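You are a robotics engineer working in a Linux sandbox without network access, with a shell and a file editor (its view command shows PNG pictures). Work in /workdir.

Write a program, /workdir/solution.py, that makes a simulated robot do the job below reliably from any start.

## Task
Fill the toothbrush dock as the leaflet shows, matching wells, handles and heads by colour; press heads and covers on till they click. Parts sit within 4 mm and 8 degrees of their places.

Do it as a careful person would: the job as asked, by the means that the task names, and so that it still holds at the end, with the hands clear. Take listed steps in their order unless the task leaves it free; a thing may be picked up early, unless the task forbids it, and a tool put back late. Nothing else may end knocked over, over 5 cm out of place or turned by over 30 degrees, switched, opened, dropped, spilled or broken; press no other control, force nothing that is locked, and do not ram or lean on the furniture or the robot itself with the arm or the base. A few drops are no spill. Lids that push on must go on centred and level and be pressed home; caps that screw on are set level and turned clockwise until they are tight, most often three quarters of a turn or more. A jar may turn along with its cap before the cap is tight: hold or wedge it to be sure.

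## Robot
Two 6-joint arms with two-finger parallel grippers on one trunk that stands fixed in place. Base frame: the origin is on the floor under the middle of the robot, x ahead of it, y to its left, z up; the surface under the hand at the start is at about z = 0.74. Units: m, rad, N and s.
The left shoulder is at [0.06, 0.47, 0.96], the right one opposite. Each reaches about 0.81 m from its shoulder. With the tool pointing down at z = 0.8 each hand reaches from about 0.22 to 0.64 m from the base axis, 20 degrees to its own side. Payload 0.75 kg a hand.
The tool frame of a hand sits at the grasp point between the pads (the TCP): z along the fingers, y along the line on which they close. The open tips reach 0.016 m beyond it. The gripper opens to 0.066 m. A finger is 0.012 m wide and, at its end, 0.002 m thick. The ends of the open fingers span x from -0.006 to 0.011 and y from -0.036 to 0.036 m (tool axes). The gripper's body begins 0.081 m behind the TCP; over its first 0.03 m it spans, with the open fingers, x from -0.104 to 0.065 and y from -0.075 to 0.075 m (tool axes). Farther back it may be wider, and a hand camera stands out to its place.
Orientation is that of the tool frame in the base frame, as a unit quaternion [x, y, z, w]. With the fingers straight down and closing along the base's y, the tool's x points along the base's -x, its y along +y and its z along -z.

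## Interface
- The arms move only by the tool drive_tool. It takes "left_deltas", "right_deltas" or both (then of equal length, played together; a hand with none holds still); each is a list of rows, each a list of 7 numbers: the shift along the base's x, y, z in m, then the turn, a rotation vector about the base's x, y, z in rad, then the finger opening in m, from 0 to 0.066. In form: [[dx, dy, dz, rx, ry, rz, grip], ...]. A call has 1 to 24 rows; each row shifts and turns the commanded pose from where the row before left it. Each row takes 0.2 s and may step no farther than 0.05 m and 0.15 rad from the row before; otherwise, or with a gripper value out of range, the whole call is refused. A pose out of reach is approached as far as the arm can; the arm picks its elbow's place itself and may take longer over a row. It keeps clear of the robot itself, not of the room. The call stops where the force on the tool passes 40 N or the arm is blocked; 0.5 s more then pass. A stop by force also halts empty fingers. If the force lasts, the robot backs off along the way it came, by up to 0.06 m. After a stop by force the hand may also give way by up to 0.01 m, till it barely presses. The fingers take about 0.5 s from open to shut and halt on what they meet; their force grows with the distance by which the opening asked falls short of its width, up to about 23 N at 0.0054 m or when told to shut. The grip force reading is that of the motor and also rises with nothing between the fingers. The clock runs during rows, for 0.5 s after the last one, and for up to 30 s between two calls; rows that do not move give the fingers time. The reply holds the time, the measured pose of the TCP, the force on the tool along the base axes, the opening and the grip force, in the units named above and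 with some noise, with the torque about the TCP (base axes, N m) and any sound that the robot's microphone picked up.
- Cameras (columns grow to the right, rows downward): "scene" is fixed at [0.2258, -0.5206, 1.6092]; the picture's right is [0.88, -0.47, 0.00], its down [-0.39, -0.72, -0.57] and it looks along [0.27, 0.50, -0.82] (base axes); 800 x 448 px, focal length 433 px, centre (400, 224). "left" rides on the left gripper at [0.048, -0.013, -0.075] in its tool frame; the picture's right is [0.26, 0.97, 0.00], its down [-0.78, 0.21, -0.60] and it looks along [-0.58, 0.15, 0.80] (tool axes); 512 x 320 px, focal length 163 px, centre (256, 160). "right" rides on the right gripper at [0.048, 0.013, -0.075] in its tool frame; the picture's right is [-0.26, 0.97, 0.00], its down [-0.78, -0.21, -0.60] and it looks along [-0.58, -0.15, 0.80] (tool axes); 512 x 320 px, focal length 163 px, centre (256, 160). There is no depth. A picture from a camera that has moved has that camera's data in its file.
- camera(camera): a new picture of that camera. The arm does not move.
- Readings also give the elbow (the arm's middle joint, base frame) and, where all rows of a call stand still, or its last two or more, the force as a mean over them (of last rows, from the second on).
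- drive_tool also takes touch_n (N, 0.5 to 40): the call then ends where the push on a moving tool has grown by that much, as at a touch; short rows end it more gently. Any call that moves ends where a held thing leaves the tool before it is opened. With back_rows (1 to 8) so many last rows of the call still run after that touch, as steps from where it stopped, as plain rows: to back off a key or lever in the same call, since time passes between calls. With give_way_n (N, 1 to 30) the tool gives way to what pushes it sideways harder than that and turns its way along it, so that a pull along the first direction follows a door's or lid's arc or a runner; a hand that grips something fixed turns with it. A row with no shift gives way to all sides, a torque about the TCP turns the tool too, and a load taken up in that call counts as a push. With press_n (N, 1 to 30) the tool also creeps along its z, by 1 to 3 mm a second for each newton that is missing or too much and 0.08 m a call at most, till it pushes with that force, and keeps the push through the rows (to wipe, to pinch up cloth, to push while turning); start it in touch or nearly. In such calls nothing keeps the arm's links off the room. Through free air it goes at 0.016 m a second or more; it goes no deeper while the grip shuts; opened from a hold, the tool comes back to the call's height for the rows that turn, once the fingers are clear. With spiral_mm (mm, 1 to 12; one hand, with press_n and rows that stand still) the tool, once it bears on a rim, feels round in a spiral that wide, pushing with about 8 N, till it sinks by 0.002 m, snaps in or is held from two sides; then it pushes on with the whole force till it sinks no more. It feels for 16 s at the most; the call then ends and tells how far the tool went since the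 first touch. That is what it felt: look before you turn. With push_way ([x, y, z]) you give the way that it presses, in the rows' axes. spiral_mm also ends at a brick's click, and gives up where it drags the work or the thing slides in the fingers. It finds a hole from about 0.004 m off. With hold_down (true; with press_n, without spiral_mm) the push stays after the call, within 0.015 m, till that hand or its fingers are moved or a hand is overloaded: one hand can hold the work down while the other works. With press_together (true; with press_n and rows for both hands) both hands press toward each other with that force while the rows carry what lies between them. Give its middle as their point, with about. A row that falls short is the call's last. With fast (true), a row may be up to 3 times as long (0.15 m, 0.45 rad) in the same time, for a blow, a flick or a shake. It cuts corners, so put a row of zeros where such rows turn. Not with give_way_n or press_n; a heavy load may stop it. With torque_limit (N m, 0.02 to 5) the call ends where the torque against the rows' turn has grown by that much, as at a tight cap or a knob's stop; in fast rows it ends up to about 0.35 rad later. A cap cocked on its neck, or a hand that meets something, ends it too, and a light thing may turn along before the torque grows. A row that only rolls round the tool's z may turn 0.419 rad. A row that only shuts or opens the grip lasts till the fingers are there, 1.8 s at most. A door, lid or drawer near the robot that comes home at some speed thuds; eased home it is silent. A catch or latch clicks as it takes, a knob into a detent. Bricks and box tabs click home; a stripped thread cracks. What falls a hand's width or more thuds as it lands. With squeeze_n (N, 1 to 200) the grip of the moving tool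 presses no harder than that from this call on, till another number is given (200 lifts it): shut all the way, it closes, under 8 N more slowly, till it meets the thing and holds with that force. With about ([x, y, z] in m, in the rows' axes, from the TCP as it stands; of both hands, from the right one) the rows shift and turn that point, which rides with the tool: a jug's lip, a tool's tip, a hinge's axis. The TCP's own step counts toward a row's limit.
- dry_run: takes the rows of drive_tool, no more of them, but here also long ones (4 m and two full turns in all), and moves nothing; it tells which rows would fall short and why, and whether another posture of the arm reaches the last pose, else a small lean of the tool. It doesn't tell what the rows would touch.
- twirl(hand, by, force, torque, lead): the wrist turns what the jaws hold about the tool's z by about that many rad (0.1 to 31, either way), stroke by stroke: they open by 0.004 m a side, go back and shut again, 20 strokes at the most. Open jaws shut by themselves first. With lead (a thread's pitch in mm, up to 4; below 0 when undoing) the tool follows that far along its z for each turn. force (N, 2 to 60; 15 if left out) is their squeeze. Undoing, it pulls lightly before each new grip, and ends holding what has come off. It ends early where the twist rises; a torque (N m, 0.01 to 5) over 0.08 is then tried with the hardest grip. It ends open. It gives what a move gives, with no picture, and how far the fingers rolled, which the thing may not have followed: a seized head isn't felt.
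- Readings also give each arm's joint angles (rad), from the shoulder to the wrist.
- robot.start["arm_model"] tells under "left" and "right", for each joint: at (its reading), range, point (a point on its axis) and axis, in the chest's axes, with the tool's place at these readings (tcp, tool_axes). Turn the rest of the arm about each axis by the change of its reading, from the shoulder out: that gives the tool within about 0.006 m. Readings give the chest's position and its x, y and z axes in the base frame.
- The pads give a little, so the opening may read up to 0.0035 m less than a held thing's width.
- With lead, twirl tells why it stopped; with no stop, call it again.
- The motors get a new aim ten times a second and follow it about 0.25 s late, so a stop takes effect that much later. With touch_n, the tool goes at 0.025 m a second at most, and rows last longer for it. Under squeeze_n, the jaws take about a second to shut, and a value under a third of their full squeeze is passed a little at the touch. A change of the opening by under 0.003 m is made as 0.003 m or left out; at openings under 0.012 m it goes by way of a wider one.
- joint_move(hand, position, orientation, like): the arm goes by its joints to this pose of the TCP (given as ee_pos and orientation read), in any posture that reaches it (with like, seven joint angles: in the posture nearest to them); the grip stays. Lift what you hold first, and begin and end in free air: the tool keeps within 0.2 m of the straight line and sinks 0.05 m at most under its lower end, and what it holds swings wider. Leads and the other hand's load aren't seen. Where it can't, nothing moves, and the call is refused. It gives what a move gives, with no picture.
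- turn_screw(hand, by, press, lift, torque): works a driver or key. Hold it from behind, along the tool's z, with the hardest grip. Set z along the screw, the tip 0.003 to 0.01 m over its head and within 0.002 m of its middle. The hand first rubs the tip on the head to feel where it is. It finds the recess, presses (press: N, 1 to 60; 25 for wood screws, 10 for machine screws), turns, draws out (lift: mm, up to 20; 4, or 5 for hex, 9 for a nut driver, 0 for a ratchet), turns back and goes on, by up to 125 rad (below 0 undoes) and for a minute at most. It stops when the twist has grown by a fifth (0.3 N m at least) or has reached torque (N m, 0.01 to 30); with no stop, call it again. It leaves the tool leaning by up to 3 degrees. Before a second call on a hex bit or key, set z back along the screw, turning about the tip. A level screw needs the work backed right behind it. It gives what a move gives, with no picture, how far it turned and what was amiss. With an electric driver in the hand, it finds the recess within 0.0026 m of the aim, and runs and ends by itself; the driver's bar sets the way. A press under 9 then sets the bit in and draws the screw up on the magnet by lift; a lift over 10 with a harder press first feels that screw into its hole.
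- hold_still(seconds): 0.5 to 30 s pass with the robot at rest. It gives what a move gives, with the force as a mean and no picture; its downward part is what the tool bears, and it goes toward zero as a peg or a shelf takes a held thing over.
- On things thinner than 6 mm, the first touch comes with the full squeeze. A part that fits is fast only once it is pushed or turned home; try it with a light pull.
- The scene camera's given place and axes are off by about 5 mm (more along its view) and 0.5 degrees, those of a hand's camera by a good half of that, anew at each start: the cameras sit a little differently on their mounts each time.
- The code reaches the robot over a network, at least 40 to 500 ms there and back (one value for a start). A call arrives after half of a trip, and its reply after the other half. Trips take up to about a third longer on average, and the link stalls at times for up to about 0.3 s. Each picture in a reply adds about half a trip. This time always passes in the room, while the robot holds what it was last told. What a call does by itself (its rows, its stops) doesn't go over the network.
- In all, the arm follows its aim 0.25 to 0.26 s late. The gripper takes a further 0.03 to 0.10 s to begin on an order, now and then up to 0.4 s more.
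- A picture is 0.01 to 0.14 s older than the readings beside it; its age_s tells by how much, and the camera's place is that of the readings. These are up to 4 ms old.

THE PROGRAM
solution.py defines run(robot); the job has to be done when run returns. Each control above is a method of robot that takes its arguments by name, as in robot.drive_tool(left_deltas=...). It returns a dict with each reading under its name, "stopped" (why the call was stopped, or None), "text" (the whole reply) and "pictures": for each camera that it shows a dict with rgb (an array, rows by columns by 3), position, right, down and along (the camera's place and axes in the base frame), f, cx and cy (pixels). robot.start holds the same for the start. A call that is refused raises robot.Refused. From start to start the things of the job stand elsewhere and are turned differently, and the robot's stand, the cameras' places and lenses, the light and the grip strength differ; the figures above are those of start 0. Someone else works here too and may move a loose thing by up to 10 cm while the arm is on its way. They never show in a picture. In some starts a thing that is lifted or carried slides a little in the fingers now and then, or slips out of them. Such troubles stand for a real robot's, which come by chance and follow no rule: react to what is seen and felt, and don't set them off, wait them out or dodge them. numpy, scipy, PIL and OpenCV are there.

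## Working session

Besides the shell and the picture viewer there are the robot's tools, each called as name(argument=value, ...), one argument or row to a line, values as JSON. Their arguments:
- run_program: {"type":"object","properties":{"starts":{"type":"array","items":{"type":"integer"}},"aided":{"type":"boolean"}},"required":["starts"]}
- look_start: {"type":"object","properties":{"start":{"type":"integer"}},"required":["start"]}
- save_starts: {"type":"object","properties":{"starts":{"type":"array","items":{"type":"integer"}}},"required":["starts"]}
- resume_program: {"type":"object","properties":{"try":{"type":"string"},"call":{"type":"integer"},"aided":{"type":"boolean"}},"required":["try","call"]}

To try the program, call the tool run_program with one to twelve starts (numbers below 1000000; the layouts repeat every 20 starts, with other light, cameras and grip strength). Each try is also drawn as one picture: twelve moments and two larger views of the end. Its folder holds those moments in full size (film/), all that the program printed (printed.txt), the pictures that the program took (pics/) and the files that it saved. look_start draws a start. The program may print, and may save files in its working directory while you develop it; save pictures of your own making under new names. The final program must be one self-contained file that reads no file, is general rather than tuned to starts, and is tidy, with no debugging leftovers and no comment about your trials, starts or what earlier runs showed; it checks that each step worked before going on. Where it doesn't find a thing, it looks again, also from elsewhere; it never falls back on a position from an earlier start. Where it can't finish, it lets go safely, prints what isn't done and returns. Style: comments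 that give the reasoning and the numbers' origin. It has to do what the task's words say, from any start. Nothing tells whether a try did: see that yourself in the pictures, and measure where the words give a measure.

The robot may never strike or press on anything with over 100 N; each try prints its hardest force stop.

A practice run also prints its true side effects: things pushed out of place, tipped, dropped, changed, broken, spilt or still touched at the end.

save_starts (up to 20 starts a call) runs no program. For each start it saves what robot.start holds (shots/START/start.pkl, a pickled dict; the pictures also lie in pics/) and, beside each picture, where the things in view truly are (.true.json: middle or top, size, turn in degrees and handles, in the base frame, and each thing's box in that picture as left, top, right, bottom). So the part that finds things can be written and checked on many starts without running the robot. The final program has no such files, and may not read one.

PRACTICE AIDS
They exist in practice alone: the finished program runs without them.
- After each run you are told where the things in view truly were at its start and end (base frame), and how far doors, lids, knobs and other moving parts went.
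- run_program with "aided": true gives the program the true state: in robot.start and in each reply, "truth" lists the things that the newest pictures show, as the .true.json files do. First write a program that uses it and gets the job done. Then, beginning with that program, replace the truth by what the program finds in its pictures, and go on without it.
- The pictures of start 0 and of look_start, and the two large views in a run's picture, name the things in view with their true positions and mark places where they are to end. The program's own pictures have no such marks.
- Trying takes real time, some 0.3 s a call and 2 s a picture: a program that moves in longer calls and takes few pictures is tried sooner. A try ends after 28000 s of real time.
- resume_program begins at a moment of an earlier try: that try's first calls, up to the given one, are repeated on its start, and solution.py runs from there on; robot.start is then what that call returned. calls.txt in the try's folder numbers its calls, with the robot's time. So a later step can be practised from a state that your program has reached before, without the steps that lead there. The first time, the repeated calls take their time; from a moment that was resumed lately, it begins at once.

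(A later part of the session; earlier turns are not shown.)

run_program(
  starts=[200,301,402,504,605,707,811,914,1025,1128,1233,1343],
)

```text
start 200: the program ran to its end; ended at 1304 s after 585 calls; force stops 0; side effects: none; picture: runs/027_start200/film.png
truly, at the start (base frame, m): toothbrush dock middle [0.539, 0.015, 0.758], turned -27.0 degrees; blue toothbrush handle middle [0.549, 0.307, 0.817], turned -89.0 degrees; pink toothbrush handle middle [0.548, 0.379, 0.817], turned -89.0 degrees; green toothbrush handle middle [0.55, 0.235, 0.817], turned -89.0 degrees; yellow toothbrush handle middle [0.484, 0.27, 0.817], turned -89.0 degrees; toothpaste pump middle [0.507, 0.124, 0.774], turned 88.0 degrees; blue brush head middle [0.488, -0.24, 0.782], turned -90.0 degrees; brush cover middle [0.428, -0.368, 0.753], turned 179.0 degrees; pink brush head middle [0.488, -0.34, 0.782], turned -90.0 degrees; brush cover middle [0.496, -0.149, 0.758], turned 162.0 degrees; green brush head middle [0.487, -0.19, 0.782], turned -90.0 degrees; brush cover middle [0.521, -0.231, 0.761], turned -171.0 degrees; yellow brush head middle [0.488, -0.29, 0.782], turned -90.0 degrees; brush cover middle [0.433, -0.141, 0.753], turned 20.0 degrees; handle board middle [0.516, 0.306, 0.744], turned -89.0 degrees; brush head board middle [0.52, -0.265, 0.749], turned -90.0 degrees
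truly, at the end (base frame, m): toothbrush dock middle [0.539, 0.015, 0.758], turned -27.0 degrees; blue toothbrush handle middle [0.437, 0.069, 0.821], turned -114.0 degrees; pink toothbrush handle middle [0.486, 0.042, 0.821], turned -126.0 degrees; green toothbrush handle middle [0.535, 0.018, 0.821], turned -139.0 degrees; yellow toothbrush handle middle [0.584, -0.008, 0.821], turned -115.0 degrees; toothpaste pump middle [0.639, -0.036, 0.815], turned 59.0 degrees; blue brush head middle [0.437, 0.069, 0.907], turned -11.0 degrees; brush cover middle [0.535, 0.018, 0.906], turned -49.0 degrees; pink brush head middle [0.486, 0.042, 0.907], turned -82.0 degrees; brush cover middle [0.486, 0.042, 0.906], turned -124.0 degrees; green brush head middle [0.535, 0.018, 0.907], turned -16.0 degrees; brush cover middle [0.437, 0.069, 0.906], turned -123.0 degrees; yellow brush head middle [0.584, -0.008, 0.907], turned -80.0 degrees; brush cover middle [0.584, -0.008, 0.906], turned -118.0 degrees; handle board middle [0.516, 0.306, 0.744], turned -89.0 degrees
the dock is filled

start 301: the program ran to its end; ended at 1533 s after 709 calls; force stops 0; side effects: none; picture: runs/027_start301/film.png
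truly, at the start (base frame, m): toothbrush dock middle [0.514, 0.008, 0.758], turned 37.0 degrees; blue toothbrush handle middle [0.551, 0.297, 0.817], turned -86.0 degrees; pink toothbrush handle middle [0.546, 0.368, 0.817], turned -86.0 degrees; green toothbrush handle middle [0.556, 0.225, 0.817], turned -86.0 degrees; yellow toothbrush handle middle [0.488, 0.256, 0.817], turned -86.0 degrees; toothpaste pump middle [0.489, 0.349, 0.811], turned -50.0 degrees; blue brush head middle [0.487, -0.241, 0.782], turned -87.0 degrees; brush cover middle [0.411, -0.33, 0.753], turned -154.0 degrees; pink brush head middle [0.492, -0.341, 0.782], turned -87.0 degrees; brush cover middle [0.557, -0.421, 0.753], turned 71.0 degrees; green brush head middle [0.485, -0.191, 0.782], turned -87.0 degrees; brush cover middle [0.446, -0.452, 0.753], turned -121.0 degrees; yellow brush head middle [0.49, -0.291, 0.782], turned -87.0 degrees; brush cover middle [0.341, -0.228, 0.753], turned -156.0 degrees; handle board middle [0.518, 0.294, 0.744], turned -86.0 degrees; brush head board middle [0.52, -0.265, 0.749], turned -87.0 degrees
truly, at the end (base frame, m): toothbrush dock middle [0.514, 0.008, 0.758], turned 37.0 degrees; blue toothbrush handle middle [0.422, -0.062, 0.821], turned -136.0 degrees; pink toothbrush handle middle [0.466, -0.027, 0.821], turned -54.0 degrees; green toothbrush handle middle [0.511, 0.006, 0.821], turned -142.0 degrees; yellow toothbrush handle middle [0.554, 0.039, 0.821], turned 153.0 degrees; toothpaste pump middle [0.603, 0.076, 0.815], turned -89.0 degrees; blue brush head middle [0.422, -0.062, 0.907], turned -94.0 degrees; brush cover middle [0.554, 0.039, 0.906], turned 67.0 degrees; pink brush head middle [0.466, -0.027, 0.907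], turned -92.0 degrees; brush cover middle [0.466, -0.027, 0.906], turned 105.0 degrees; green brush head middle [0.511, 0.006, 0.907], turned -28.0 degrees; brush cover middle [0.422, -0.062, 0.906], turned -147.0 degrees; yellow brush head middle [0.554, 0.039, 0.907], turned -47.0 degrees; brush cover middle [0.511, 0.006, 0.906], turned 124.0 degrees; handle board middle [0.518, 0.294, 0.744], turned -86.0 degrees
looking again, since the left hand does not get to its place
looking again, since the blue handle is not where it was
looking again, since the left hand does not get to its place
the dock is filled

start 402: the program ran to its end; ended at 817 s after 325 calls; force stops 0; side effects: none; picture: runs/027_start402/film.png
truly, at the start (base frame, m): toothbrush dock middle [0.491, 0.146, 0.758], turned -169.0 degrees; blue toothbrush handle middle [0.555, 0.37, 0.817], turned -93.0 degrees; pink toothbrush handle middle [0.559, 0.442, 0.817], turned -93.0 degrees; green toothbrush handle middle [0.552, 0.298, 0.817], turned -93.0 degrees; yellow toothbrush handle middle [0.488, 0.337, 0.817], turned -93.0 degrees; toothpaste pump middle [0.49, 0.428, 0.811], turned -116.0 degrees; blue brush head middle [0.5, -0.182, 0.782], turned -84.0 degrees; brush cover middle [0.43, -0.161, 0.753], turned -145.0 degrees; pink brush head middle [0.511, -0.281, 0.782], turned -84.0 degrees; brush cover middle [0.47, -0.346, 0.753], turned 96.0 degrees; green brush head middle [0.495, -0.132, 0.782], turned -84.0 degrees; brush cover middle [0.531, -0.38, 0.753], turned 49.0 degrees; yellow brush head middle [0.506, -0.232, 0.782], turned -84.0 degrees; brush cover middle [0.428, -0.238, 0.753], turned -167.0 degrees; brush head board middle [0.535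, -0.203, 0.749], turned -84.0 degrees; handle board middle [0.522, 0.372, 0.744], turned -93.0 degrees
truly, at the end (base frame, m): toothbrush dock middle [0.491, 0.146, 0.758], turned -169.0 degrees; blue toothbrush handle middle [0.329, 0.275, 0.809], turned -39.0 degrees; pink toothbrush handle middle [0.558, 0.442, 0.817], turned -93.0 degrees; green toothbrush handle middle [0.552, 0.298, 0.817], turned -93.0 degrees; yellow toothbrush handle middle [0.488, 0.337, 0.817], turned -93.0 degrees; toothpaste pump middle [0.38, 0.125, 0.815], turned -150.0 degrees; blue brush head middle [0.5, -0.182, 0.782], turned -84.0 degrees; brush cover middle [0.43, -0.161, 0.753], turned -145.0 degrees; pink brush head middle [0.511, -0.281, 0.782], turned -84.0 degrees; brush cover middle [0.47, -0.346, 0.753], turned 96.0 degrees; green brush head middle [0.495, -0.132, 0.782], turned -84.0 degrees; brush cover middle [0.531, -0.38, 0.753], turned 49.0 degrees; yellow brush head middle [0.506, -0.232, 0.782], turned -84.0 degrees; brush cover middle [0.428, -0.238, 0.753], turned -167.0 degrees; handle board middle [0.522, 0.372, 0.744], turned -93.0 degrees
looking again, since the cover is not where it was
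looking again, since the cover is not where it was
looking again, since the left arm fell short: stopped in row 24 (left hand): the held thing left the tool; the commanded pose is now the measured one
looking again, since the cover is not where it was
looking again, since the cover is not where it was
not done: 4 x handle, 4 x head, 4 x cover

start 504: the program ran to its end; ended at 1277 s after 653 calls; force stops 0; side effects: none; picture: runs/027_start504/film.png
truly, at the start (base frame, m): toothbrush dock middle [0.513, 0.062, 0.758], turned -157.0 degrees; blue toothbrush handle middle [0.564, 0.339, 0.817], turned -98.0 degrees; pink toothbrush handle middle [0.575, 0.411, 0.817], turned -98.0 degrees; green toothbrush handle middle [0.554, 0.268, 0.817], turned -98.0 degrees; yellow toothbrush handle middle [0.494, 0.313, 0.817], turned -98.0 degrees; toothpaste pump middle [0.575, 0.516, 0.757], turned -11.0 degrees; blue brush head middle [0.488, -0.19, 0.782], turned -90.0 degrees; brush cover middle [0.524, -0.053, 0.753], turned -94.0 degrees; pink brush head middle [0.488, -0.29, 0.782], turned -90.0 degrees; brush cover middle [0.474, -0.359, 0.753], turned -96.0 degrees; green brush head middle [0.488, -0.14, 0.782], turned -90.0 degrees; brush cover middle [0.552, -0.24, 0.79], turned -90.0 degrees; yellow brush head middle [0.488, -0.24, 0.782], turned -90.0 degrees; brush cover middle [0.529, -0.345, 0.757], turned -156.0 degrees; brush head board middle [0.52, -0.215, 0.749], turned -90.0 degrees; handle board middle [0.532, 0.344, 0.744], turned -98.0 degrees
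truly, at the end (base frame, m): toothbrush dock middle [0.513, 0.062, 0.758], turned -157.0 degrees; blue toothbrush handle middle [0.62, 0.106, 0.821], turned -44.0 degrees; pink toothbrush handle middle [0.568, 0.085, 0.821], turned -122.0 degrees; green toothbrush handle middle [0.519, 0.065, 0.821], turned -127.0 degrees; yellow toothbrush handle middle [0.466, 0.043, 0.821], turned -124.0 degrees; toothpaste pump middle [0.41, 0.02, 0.815], turned -110.0 degrees; blue brush head middle [0.62, 0.106, 0.907], turned -44.0 degrees; brush cover middle [0.466, 0.043, 0.906], turned 7.0 degrees; pink brush head middle [0.568, 0.085, 0.907], turned -47.0 degrees; brush cover middle [0.568, 0.085, 0.906], turned -44.0 degrees; green brush head middle [0.519, 0.065, 0.907], turned -14.0 degrees; brush cover middle [0.519, 0.065, 0.906], turned -83.0 degrees; yellow brush head middle [0.466, 0.043, 0.907], turned -105.0 degrees; brush cover middle [0.62, 0.106, 0.906], turned -149.0 degrees; handle board middle [0.532, 0.344, 0.744], turned -98.0 degrees
looking again, since the cover is not where it was
the dock is filled

start 605: the program ran to its end; ended at 1702 s after 780 calls; force stops 0; side effects: none; picture: runs/027_start605/film.png
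truly, at the start (base frame, m): toothbrush dock middle [0.572, 0.071, 0.758], turned 163.0 degrees; blue toothbrush handle middle [0.6, 0.292, 0.817], turned -97.0 degrees; pink toothbrush handle middle [0.608, 0.364, 0.817], turned -97.0 degrees; green toothbrush handle middle [0.591, 0.221, 0.817], turned -97.0 degrees; yellow toothbrush handle middle [0.53, 0.264, 0.817], turned -97.0 degrees; toothpaste pump middle [0.478, 0.264, 0.803], turned 147.0 degrees; blue brush head middle [0.533, -0.243, 0.782], turned -90.0 degrees; brush cover middle [0.537, -0.08, 0.753], turned -118.0 degrees; pink brush head middle [0.534, -0.343, 0.782], turned -90.0 degrees; brush cover middle [0.531, -0.423, 0.753], turned 2.0 degrees; green brush head middle [0.533, -0.193, 0.782], turned -90.0 degrees; brush cover middle [0.574, -0.395, 0.757], turned -150.0 degrees; yellow brush head middle [0.534, -0.293, 0.782], turned -90.0 degrees; brush cover middle [0.476, -0.336, 0.758], turned 99.0 degrees; brush head board middle [0.566, -0.267, 0.749], turned -90.0 degrees
truly, at the end (base frame, m): toothbrush dock middle [0.536, 0.059, 0.758], turned 171.0 degrees; blue toothbrush handle middle [0.65, 0.04, 0.821], turned -63.0 degrees; pink toothbrush handle middle [0.597, 0.05, 0.821], turned -98.0 degrees; green toothbrush handle middle [0.541, 0.058, 0.821], turned -128.0 degrees; yellow toothbrush handle middle [0.488, 0.066, 0.821], turned -131.0 degrees; toothpaste pump middle [0.425, 0.077, 0.815], turned 121.0 degrees; blue brush head middle [0.65, 0.04, 0.907], turned -55.0 degrees; brush cover middle [0.488, 0.066, 0.906], turned -79.0 degrees; pink brush head middle [0.597, 0.05, 0.907], turned -46.0 degrees; brush cover middle [0.541, 0.058, 0.906], turned 134.0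 degrees; green brush head middle [0.541, 0.058, 0.907], turned -22.0 degrees; brush cover middle [0.65, 0.04, 0.906], turned 139.0 degrees; yellow brush head middle [0.488, 0.066, 0.907], turned -124.0 degrees; brush cover middle [0.597, 0.05, 0.906], turned 47.0 degrees
looking again, since the cover is not where it was
looking again, since the cover is not where it was
the dock is filled

start 707: the program ran to its end; ended at 1124 s after 546 calls; force stops 0; side effects: none; picture: runs/027_start707/film.png
truly, at the start (base frame, m): toothbrush dock middle [0.518, 0.088, 0.758], turned 126.0 degrees; blue toothbrush handle middle [0.55, 0.359, 0.817], turned -96.0 degrees; pink toothbrush handle middle [0.557, 0.431, 0.817], turned -96.0 degrees; green toothbrush handle middle [0.543, 0.288, 0.817], turned -96.0 degrees; yellow toothbrush handle middle [0.481, 0.33, 0.817], turned -96.0 degrees; toothpaste pump middle [0.377, 0.435, 0.757], turned -94.0 degrees; blue brush head middle [0.491, -0.194, 0.782], turned -85.0 degrees; brush cover middle [0.57, -0.268, 0.761], turned 61.0 degrees; pink brush head middle [0.499, -0.294, 0.782], turned -85.0 degrees; brush cover middle [0.384, -0.361, 0.753], turned -135.0 degrees; green brush head middle [0.487, -0.144, 0.782], turned -85.0 degrees; brush cover middle [0.513, -0.363, 0.753], turned -34.0 degrees; yellow brush head middle [0.495, -0.244, 0.782], turned -85.0 degrees; brush cover middle [0.591, -0.401, 0.753], turned 116.0 degrees; brush head board middle [0.525, -0.217, 0.749], turned -85.0 degrees; handle board middle [0.518, 0.362, 0.744], turned -96.0 degrees
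truly, at the end (base frame, m): toothbrush dock middle [0.518, 0.088, 0.758], turned 126.0 degrees; blue toothbrush handle middle [0.586, -0.005, 0.821], turned -60.0 degrees; pink toothbrush handle middle [0.555, 0.04, 0.821], turned -106.0 degrees; green toothbrush handle middle [0.494, 0.112, 0.789], turned -124.0 degrees; toothpaste pump middle [0.452, 0.178, 0.815], turned 51.0 degrees; blue brush head middle [0.586, -0.005, 0.907], turned -51.0 degrees; brush cover middle [0.57, -0.269, 0.761], turned 62.0 degrees; pink brush head middle [0.555, 0.04, 0.907], turned -96.0 degrees; brush cover middle [0.586, -0.005, 0.906], turned 147.0 degrees; green brush head middle [0.486, -0.147, 0.782], turned -85.0 degrees; brush cover middle [0.555, 0.04, 0.906], turned 104.0 degrees; yellow brush head middle [0.495, -0.246, 0.782], turned -85.0 degrees; brush cover middle [0.591, -0.401, 0.753], turned 116.0 degrees; handle board middle [0.518, 0.362, 0.744], turned -96.0 degrees
looking again, since the green handle is not where it was
looking again, since the green handle is not where it was
looking again, since the green handle is not where it was
looking again, since the green handle has slipped
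looking again, since a handle is missing or out of reach
not done: 2 x handle, 2 x head, 2 x cover

start 811: the program ran to its end; ended at 1367 s after 711 calls; force stops 0; side effects: none; picture: runs/027_start811/film.png
truly, at the start (base frame, m): toothbrush dock middle [0.528, 0.075, 0.758], turned -111.0 degrees; blue toothbrush handle middle [0.569, 0.37, 0.817], turned -85.0 degrees; pink toothbrush handle middle [0.562, 0.442, 0.817], turned -85.0 degrees; green toothbrush handle middle [0.576, 0.298, 0.817], turned -85.0 degrees; yellow toothbrush handle middle [0.507, 0.328, 0.817], turned -85.0 degrees; toothpaste pump middle [0.432, 0.464, 0.803], turned -48.0 degrees; blue brush head middle [0.488, -0.19, 0.782], turned -90.0 degrees; brush cover middle [0.357, -0.279, 0.753], turned 160.0 degrees; pink brush head middle [0.488, -0.29, 0.782], turned -90.0 degrees; brush cover middle [0.422, -0.164, 0.757], turned -118.0 degrees; green brush head middle [0.488, -0.14, 0.782], turned -90.0 degrees; brush cover middle [0.574, -0.339, 0.757], turned -40.0 degrees; yellow brush head middle [0.488, -0.24, 0.782], turned -90.0 degrees; brush cover middle [0.573, -0.202, 0.76], turned -174.0 degrees; brush head board middle [0.52, -0.215, 0.749], turned -90.0 degrees
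truly, at the end (base frame, m): toothbrush dock middle [0.528, 0.075, 0.758], turned -111.0 degrees; blue toothbrush handle middle [0.571, 0.181, 0.821], turned -119.0 degrees; pink toothbrush handle middle [0.55, 0.131, 0.821], turned -138.0 degrees; green toothbrush handle middle [0.53, 0.08, 0.821], turned -129.0 degrees; yellow toothbrush handle middle [0.511, 0.029, 0.821], turned -146.0 degrees; toothpaste pump middle [0.487, -0.029, 0.815], turned -93.0 degrees; blue brush head middle [0.571, 0.181, 0.907], turned -57.0 degrees; brush cover middle [0.55, 0.131, 0.906], turned -130.0 degrees; pink brush head middle [0.55, 0.131, 0.907], turned -104.0 degrees; brush cover middle [0.53, 0.08, 0.906], turned -76.0 degrees; green brush head middle [0.53, 0.08, 0.907], turned -57.0 degrees; brush cover middle [0.511, 0.029, 0.906], turned -121.0 degrees; yellow brush head middle [0.511, 0.029, 0.907], turned -66.0 degrees; brush cover middle [0.571, 0.181, 0.906], turned -67.0 degrees; handle board middle [0.536, 0.367, 0.744], turned -85.0 degrees
the dock is filled

start 914: the program ran to its end; ended at 1040 s after 552 calls; force stops 0; side effects: none; picture: runs/027_start914/film.png
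truly, at the start (base frame, m): toothbrush dock middle [0.494, 0.015, 0.758], turned -35.0 degrees; blue toothbrush handle middle [0.565, 0.32, 0.817], turned -94.0 degrees; pink toothbrush handle middle [0.571, 0.392, 0.817], turned -94.0 degrees; green toothbrush handle middle [0.56, 0.249, 0.817], turned -94.0 degrees; yellow toothbrush handle middle [0.497, 0.289, 0.817], turned -94.0 degrees; toothpaste pump middle [0.51, 0.413, 0.811], turned 113.0 degrees; blue brush head middle [0.491, -0.22, 0.782], turned -99.0 degrees; brush cover middle [0.562, -0.18, 0.79], turned -99.0 degrees; pink brush head middle [0.475, -0.318, 0.782], turned -99.0 degrees; brush cover middle [0.554, -0.23, 0.79], turned -99.0 degrees; green brush head middle [0.499, -0.17, 0.782], turned -99.0 degrees; brush cover middle [0.346, -0.164, 0.753], turned 153.0 degrees; yellow brush head middle [0.483, -0.269, 0.782], turned -99.0 degrees; brush cover middle [0.393, -0.081, 0.753], turned 124.0 degrees; brush head board middle [0.519, -0.249, 0.749], turned -99.0 degrees
truly, at the end (base frame, m): toothbrush dock middle [0.494, 0.015, 0.758], turned -35.0 degrees; blue toothbrush handle middle [0.4, 0.081, 0.821], turned -119.0 degrees; pink toothbrush handle middle [0.444, 0.049, 0.821], turned -143.0 degrees; green toothbrush handle middle [0.49, 0.019, 0.821], turned -140.0 degrees; yellow toothbrush handle middle [0.534, -0.013, 0.821], turned 157.0 degrees; toothpaste pump middle [0.586, -0.049, 0.815], turned 116.0 degrees; blue brush head middle [0.4, 0.081, 0.907], turned -29.0 degrees; brush cover middle [0.534, -0.013, 0.906], turned -37.0 degrees; pink brush head middle [0.444, 0.049, 0.907], turned -95.0 degrees; brush cover middle [0.4, 0.081, 0.906], turned -23.0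 degrees; green brush head middle [0.489, 0.019, 0.907], turned -28.0 degrees; brush cover middle [0.49, 0.019, 0.906], turned 16.0 degrees; yellow brush head middle [0.534, -0.013, 0.907], turned -138.0 degrees; brush cover middle [0.444, 0.049, 0.906], turned 157.0 degrees; handle board middle [0.532, 0.323, 0.744], turned -94.0 degrees
the dock is filled

start 1025: the program ran to its end; ended at 1880 s after 970 calls; force stops 0; side effects: none; picture: runs/027_start1025/film.png
truly, at the start (base frame, m): toothbrush dock middle [0.572, 0.071, 0.758], turned 163.0 degrees; blue toothbrush handle middle [0.6, 0.292, 0.817], turned -97.0 degrees; pink toothbrush handle middle [0.608, 0.364, 0.817], turned -97.0 degrees; green toothbrush handle middle [0.591, 0.221, 0.817], turned -97.0 degrees; yellow toothbrush handle middle [0.53, 0.264, 0.817], turned -97.0 degrees; toothpaste pump middle [0.478, 0.264, 0.803], turned 147.0 degrees; blue brush head middle [0.533, -0.243, 0.782], turned -90.0 degrees; brush cover middle [0.537, -0.08, 0.753], turned -118.0 degrees; pink brush head middle [0.534, -0.343, 0.782], turned -90.0 degrees; brush cover middle [0.531, -0.423, 0.753], turned 2.0 degrees; green brush head middle [0.533, -0.193, 0.782], turned -90.0 degrees; brush cover middle [0.574, -0.395, 0.757], turned -150.0 degrees; yellow brush head middle [0.534, -0.293, 0.782], turned -90.0 degrees; brush cover middle [0.476, -0.336, 0.758], turned 99.0 degrees; brush head board middle [0.566, -0.267, 0.749], turned -90.0 degrees; handle board middle [0.567, 0.296, 0.744], turned -97.0 degrees
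truly, at the end (base frame, m): toothbrush dock middle [0.54, 0.059, 0.758], turned 171.0 degrees; blue toothbrush handle middle [0.654, 0.041, 0.821], turned -94.0 degrees; pink toothbrush handle middle [0.599, 0.049, 0.821], turned -95.0 degrees; green toothbrush handle middle [0.545, 0.059, 0.821], turned -126.0 degrees; yellow toothbrush handle middle [0.35, 0.248, 0.809], turned -114.0 degrees; toothpaste pump middle [0.429, 0.077, 0.815], turned 137.0 degrees; blue brush head middle [0.654, 0.041, 0.907], turned -57.0 degrees; brush cover middle [0.537, -0.08, 0.753], turned -118.0 degrees; pink brush head middle [0.599, 0.049, 0.907], turned -57.0 degrees; brush cover middle [0.545, 0.059, 0.906], turned 121.0 degrees; green brush head middle [0.545, 0.059, 0.907], turned -24.0 degrees; brush cover middle [0.654, 0.041, 0.906], turned 139.0 degrees; yellow brush head middle [0.533, -0.293, 0.782], turned -89.0 degrees; brush cover middle [0.599, 0.049, 0.906], turned 45.0 degrees
looking again, since the left hand does not get to its place
looking again, since the left hand does not get to its place
looking again, since the left hand does not get to its place
looking again, since the left hand does not get to its place
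looking again, since the left hand does not get to its place
looking again, since the yellow handle is not where it was
not done: 1 x handle, 1 x head, 1 x cover

start 1128: the program ran to its end; ended at 1365 s after 654 calls; force stops 0; side effects: none; picture: runs/027_start1128/film.png
truly, at the start (base frame, m): toothbrush dock middle [0.581, 0.009, 0.758], turned -92.0 degrees; blue toothbrush handle middle [0.612, 0.305, 0.817], turned -88.0 degrees; pink toothbrush handle middle [0.609, 0.377, 0.817], turned -88.0 degrees; green toothbrush handle middle [0.615, 0.233, 0.817], turned -88.0 degrees; yellow toothbrush handle middle [0.547, 0.267, 0.817], turned -88.0 degrees; toothpaste pump middle [0.441, 0.111, 0.757], turned -80.0 degrees; blue brush head middle [0.522, -0.238, 0.782], turned -87.0 degrees; brush cover middle [0.602, -0.38, 0.756], turned -101.0 degrees; pink brush head middle [0.527, -0.338, 0.782], turned -87.0 degrees; brush cover middle [0.378, -0.215, 0.753], turned 180.0 degrees; green brush head middle [0.519, -0.188, 0.782], turned -87.0 degrees; brush cover middle [0.542, -0.378, 0.757], turned -27.0 degrees; yellow brush head middle [0.524, -0.288, 0.782], turned -87.0 degrees; brush cover middle [0.4, -0.306, 0.753], turned 157.0 degrees; brush head board middle [0.555, -0.261, 0.749], turned -87.0 degrees; handle board middle [0.579, 0.304, 0.744], turned -88.0 degrees
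truly, at the end (base frame, m): toothbrush dock middle [0.581, 0.009, 0.758], turned -92.0 degrees; blue toothbrush handle middle [0.585, 0.124, 0.821], turned -109.0 degrees; pink toothbrush handle middle [0.583, 0.069, 0.821], turned -92.0 degrees; green toothbrush handle middle [0.581, 0.015, 0.821], turned -164.0 degrees; yellow toothbrush handle middle [0.58, -0.041, 0.821], turned -84.0 degrees; toothpaste pump middle [0.576, -0.103, 0.815], turned 91.0 degrees; blue brush head middle [0.585, 0.124, 0.907], turned -46.0 degrees; brush cover middle [0.583, 0.069, 0.906], turned -168.0 degrees; pink brush head middle [0.583, 0.069, 0.907], turned -82.0 degrees; brush cover middle [0.585, 0.124, 0.906], turned 21.0 degrees; green brush head middle [0.581, 0.015, 0.907], turned -69.0 degrees; brush cover middle [0.581, 0.015, 0.906], turned -123.0 degrees; yellow brush head middle [0.58, -0.041, 0.907], turned 10.0 degrees; brush cover middle [0.58, -0.041, 0.906], turned -97.0 degrees
the dock is filled

start 1233: the program ran to its end; ended at 1081 s after 633 calls; force stops 0; side effects: none; picture: runs/027_start1233/film.png
truly, at the start (base frame, m): toothbrush dock middle [0.584, 0.091, 0.758], turned -15.0 degrees; blue toothbrush handle middle [0.606, 0.367, 0.817], turned -90.0 degrees; pink toothbrush handle middle [0.606, 0.439, 0.817], turned -90.0 degrees; green toothbrush handle middle [0.606, 0.295, 0.817], turned -90.0 degrees; yellow toothbrush handle middle [0.54, 0.331, 0.817], turned -90.0 degrees; toothpaste pump middle [0.481, 0.262, 0.803], turned -17.0 degrees; blue brush head middle [0.537, -0.193, 0.782], turned -91.0 degrees; brush cover middle [0.599, -0.093, 0.753], turned 173.0 degrees; pink brush head middle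 [0.534, -0.293, 0.782], turned -91.0 degrees; brush cover middle [0.581, -0.354, 0.753], turned -141.0 degrees; green brush head middle [0.538, -0.143, 0.782], turned -91.0 degrees; brush cover middle [0.628, -0.242, 0.761], turned 5.0 degrees; yellow brush head middle [0.535, -0.243, 0.782], turned -91.0 degrees; brush cover middle [0.534, -0.35, 0.753], turned -148.0 degrees; brush head board middle [0.568, -0.219, 0.749], turned -91.0 degrees
truly, at the end (base frame, m): toothbrush dock middle [0.548, 0.078, 0.758], turned -7.0 degrees; blue toothbrush handle middle [0.433, 0.093, 0.821], turned -121.0 degrees; pink toothbrush handle middle [0.488, 0.086, 0.821], turned -110.0 degrees; green toothbrush handle middle [0.544, 0.079, 0.821], turned -120.0 degrees; yellow toothbrush handle middle [0.598, 0.073, 0.821], turned -46.0 degrees; toothpaste pump middle [0.658, 0.066, 0.815], turned -57.0 degrees; blue brush head middle [0.433, 0.093, 0.907], turned -111.0 degrees; brush cover middle [0.598, 0.073, 0.906], turned -117.0 degrees; pink brush head middle [0.488, 0.086, 0.907], turned -33.0 degrees; brush cover middle [0.488, 0.086, 0.906], turned -113.0 degrees; green brush head middle [0.544, 0.079, 0.907], turned -38.0 degrees; brush cover middle [0.544, 0.079, 0.906], turned -104.0 degrees; yellow brush head middle [0.598, 0.073, 0.907], turned -69.0 degrees; brush cover middle [0.433, 0.093, 0.906], turned -113.0 degrees; handle board middle [0.573, 0.367, 0.744], turned -90.0 degrees
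the dock is filled

start 1343: the program ran to its end; ended at 1315 s after 720 calls; force stops 0; side effects: none; picture: runs/027_start1343/film.png
truly, at the start (base frame, m): toothbrush dock middle [0.589, 0.123, 0.758], turned -86.0 degrees; blue toothbrush handle middle [0.618, 0.415, 0.817], turned -88.0 degrees; pink toothbrush handle middle [0.615, 0.487, 0.817], turned -88.0 degrees; green toothbrush handle middle [0.621, 0.343, 0.817], turned -88.0 degrees; yellow toothbrush handle middle [0.554, 0.376, 0.817], turned -88.0 degrees; toothpaste pump middle [0.523, 0.428, 0.811], turned 90.0 degrees; blue brush head middle [0.538, -0.14, 0.782], turned -90.0 degrees; brush cover middle [0.477, -0.068, 0.753], turned 82.0 degrees; pink brush head middle [0.538, -0.24, 0.782], turned -90.0 degrees; brush cover middle [0.571, -0.304, 0.753], turned 30.0 degrees; green brush head middle [0.538, -0.09, 0.782], turned -90.0 degrees; brush cover middle [0.513, -0.301, 0.753], turned 28.0 degrees; yellow brush head middle [0.538, -0.19, 0.782], turned -90.0 degrees; brush cover middle [0.607, -0.04, 0.752], turned 93.0 degrees; brush head board middle [0.57, -0.165, 0.749], turned -90.0 degrees
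truly, at the end (base frame, m): toothbrush dock middle [0.585, 0.137, 0.758], turned -85.0 degrees; blue toothbrush handle middle [0.574, 0.25, 0.821], turned -113.0 degrees; pink toothbrush handle middle [0.579, 0.195, 0.821], turned -103.0 degrees; green toothbrush handle middle [0.585, 0.141, 0.821], turned -122.0 degrees; yellow toothbrush handle middle [0.59, 0.088, 0.821], turned -176.0 degrees; toothpaste pump middle [0.595, 0.024, 0.815], turned 88.0 degrees; blue brush head middle [0.574, 0.25, 0.907], turned -57.0 degrees; brush cover middle [0.585, 0.141, 0.906], turned -143.0 degrees; pink brush head middle [0.579, 0.195, 0.907], turned -75.0 degrees; brush cover middle [0.579, 0.195, 0.906], turned -83.0 degrees; green brush head middle [0.585, 0.141, 0.907], turned 3.0 degrees; brush cover middle [0.59, 0.088, 0.906], turned -127.0 degrees; yellow brush head middle [0.59, 0.088, 0.907], turned -47.0 degrees; brush cover middle [0.574, 0.25, 0.906], turned -2.0 degrees; handle board middle [0.585, 0.413, 0.744], turned -88.0 degrees
the dock is filled
```

```bash
cd /workdir; wc -l src/*.py; ls runs | tail -30
```

```text
   155 src/a_geometry.py
   207 src/b_things.py
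   412 src/c_vision.py
   297 src/d_search.py
   173 src/e_motion.py
   363 src/f_planning.py
   616 src/g_job.py
     4 src/h_run.py
  2227 total
023_start45
023_start46
023_start47
023_start8
025_start14
025_start46
026_start103
026_start106
026_start108
026_start109
026_start110
026_start112
026_start113
026_start115
026_start116
026_start117
026_start118
026_start119
027_start1025
027_start1128
027_start1233
027_start1343
027_start200
027_start301
027_start402
027_start504
027_start605
027_start707
027_start811
027_start914
```

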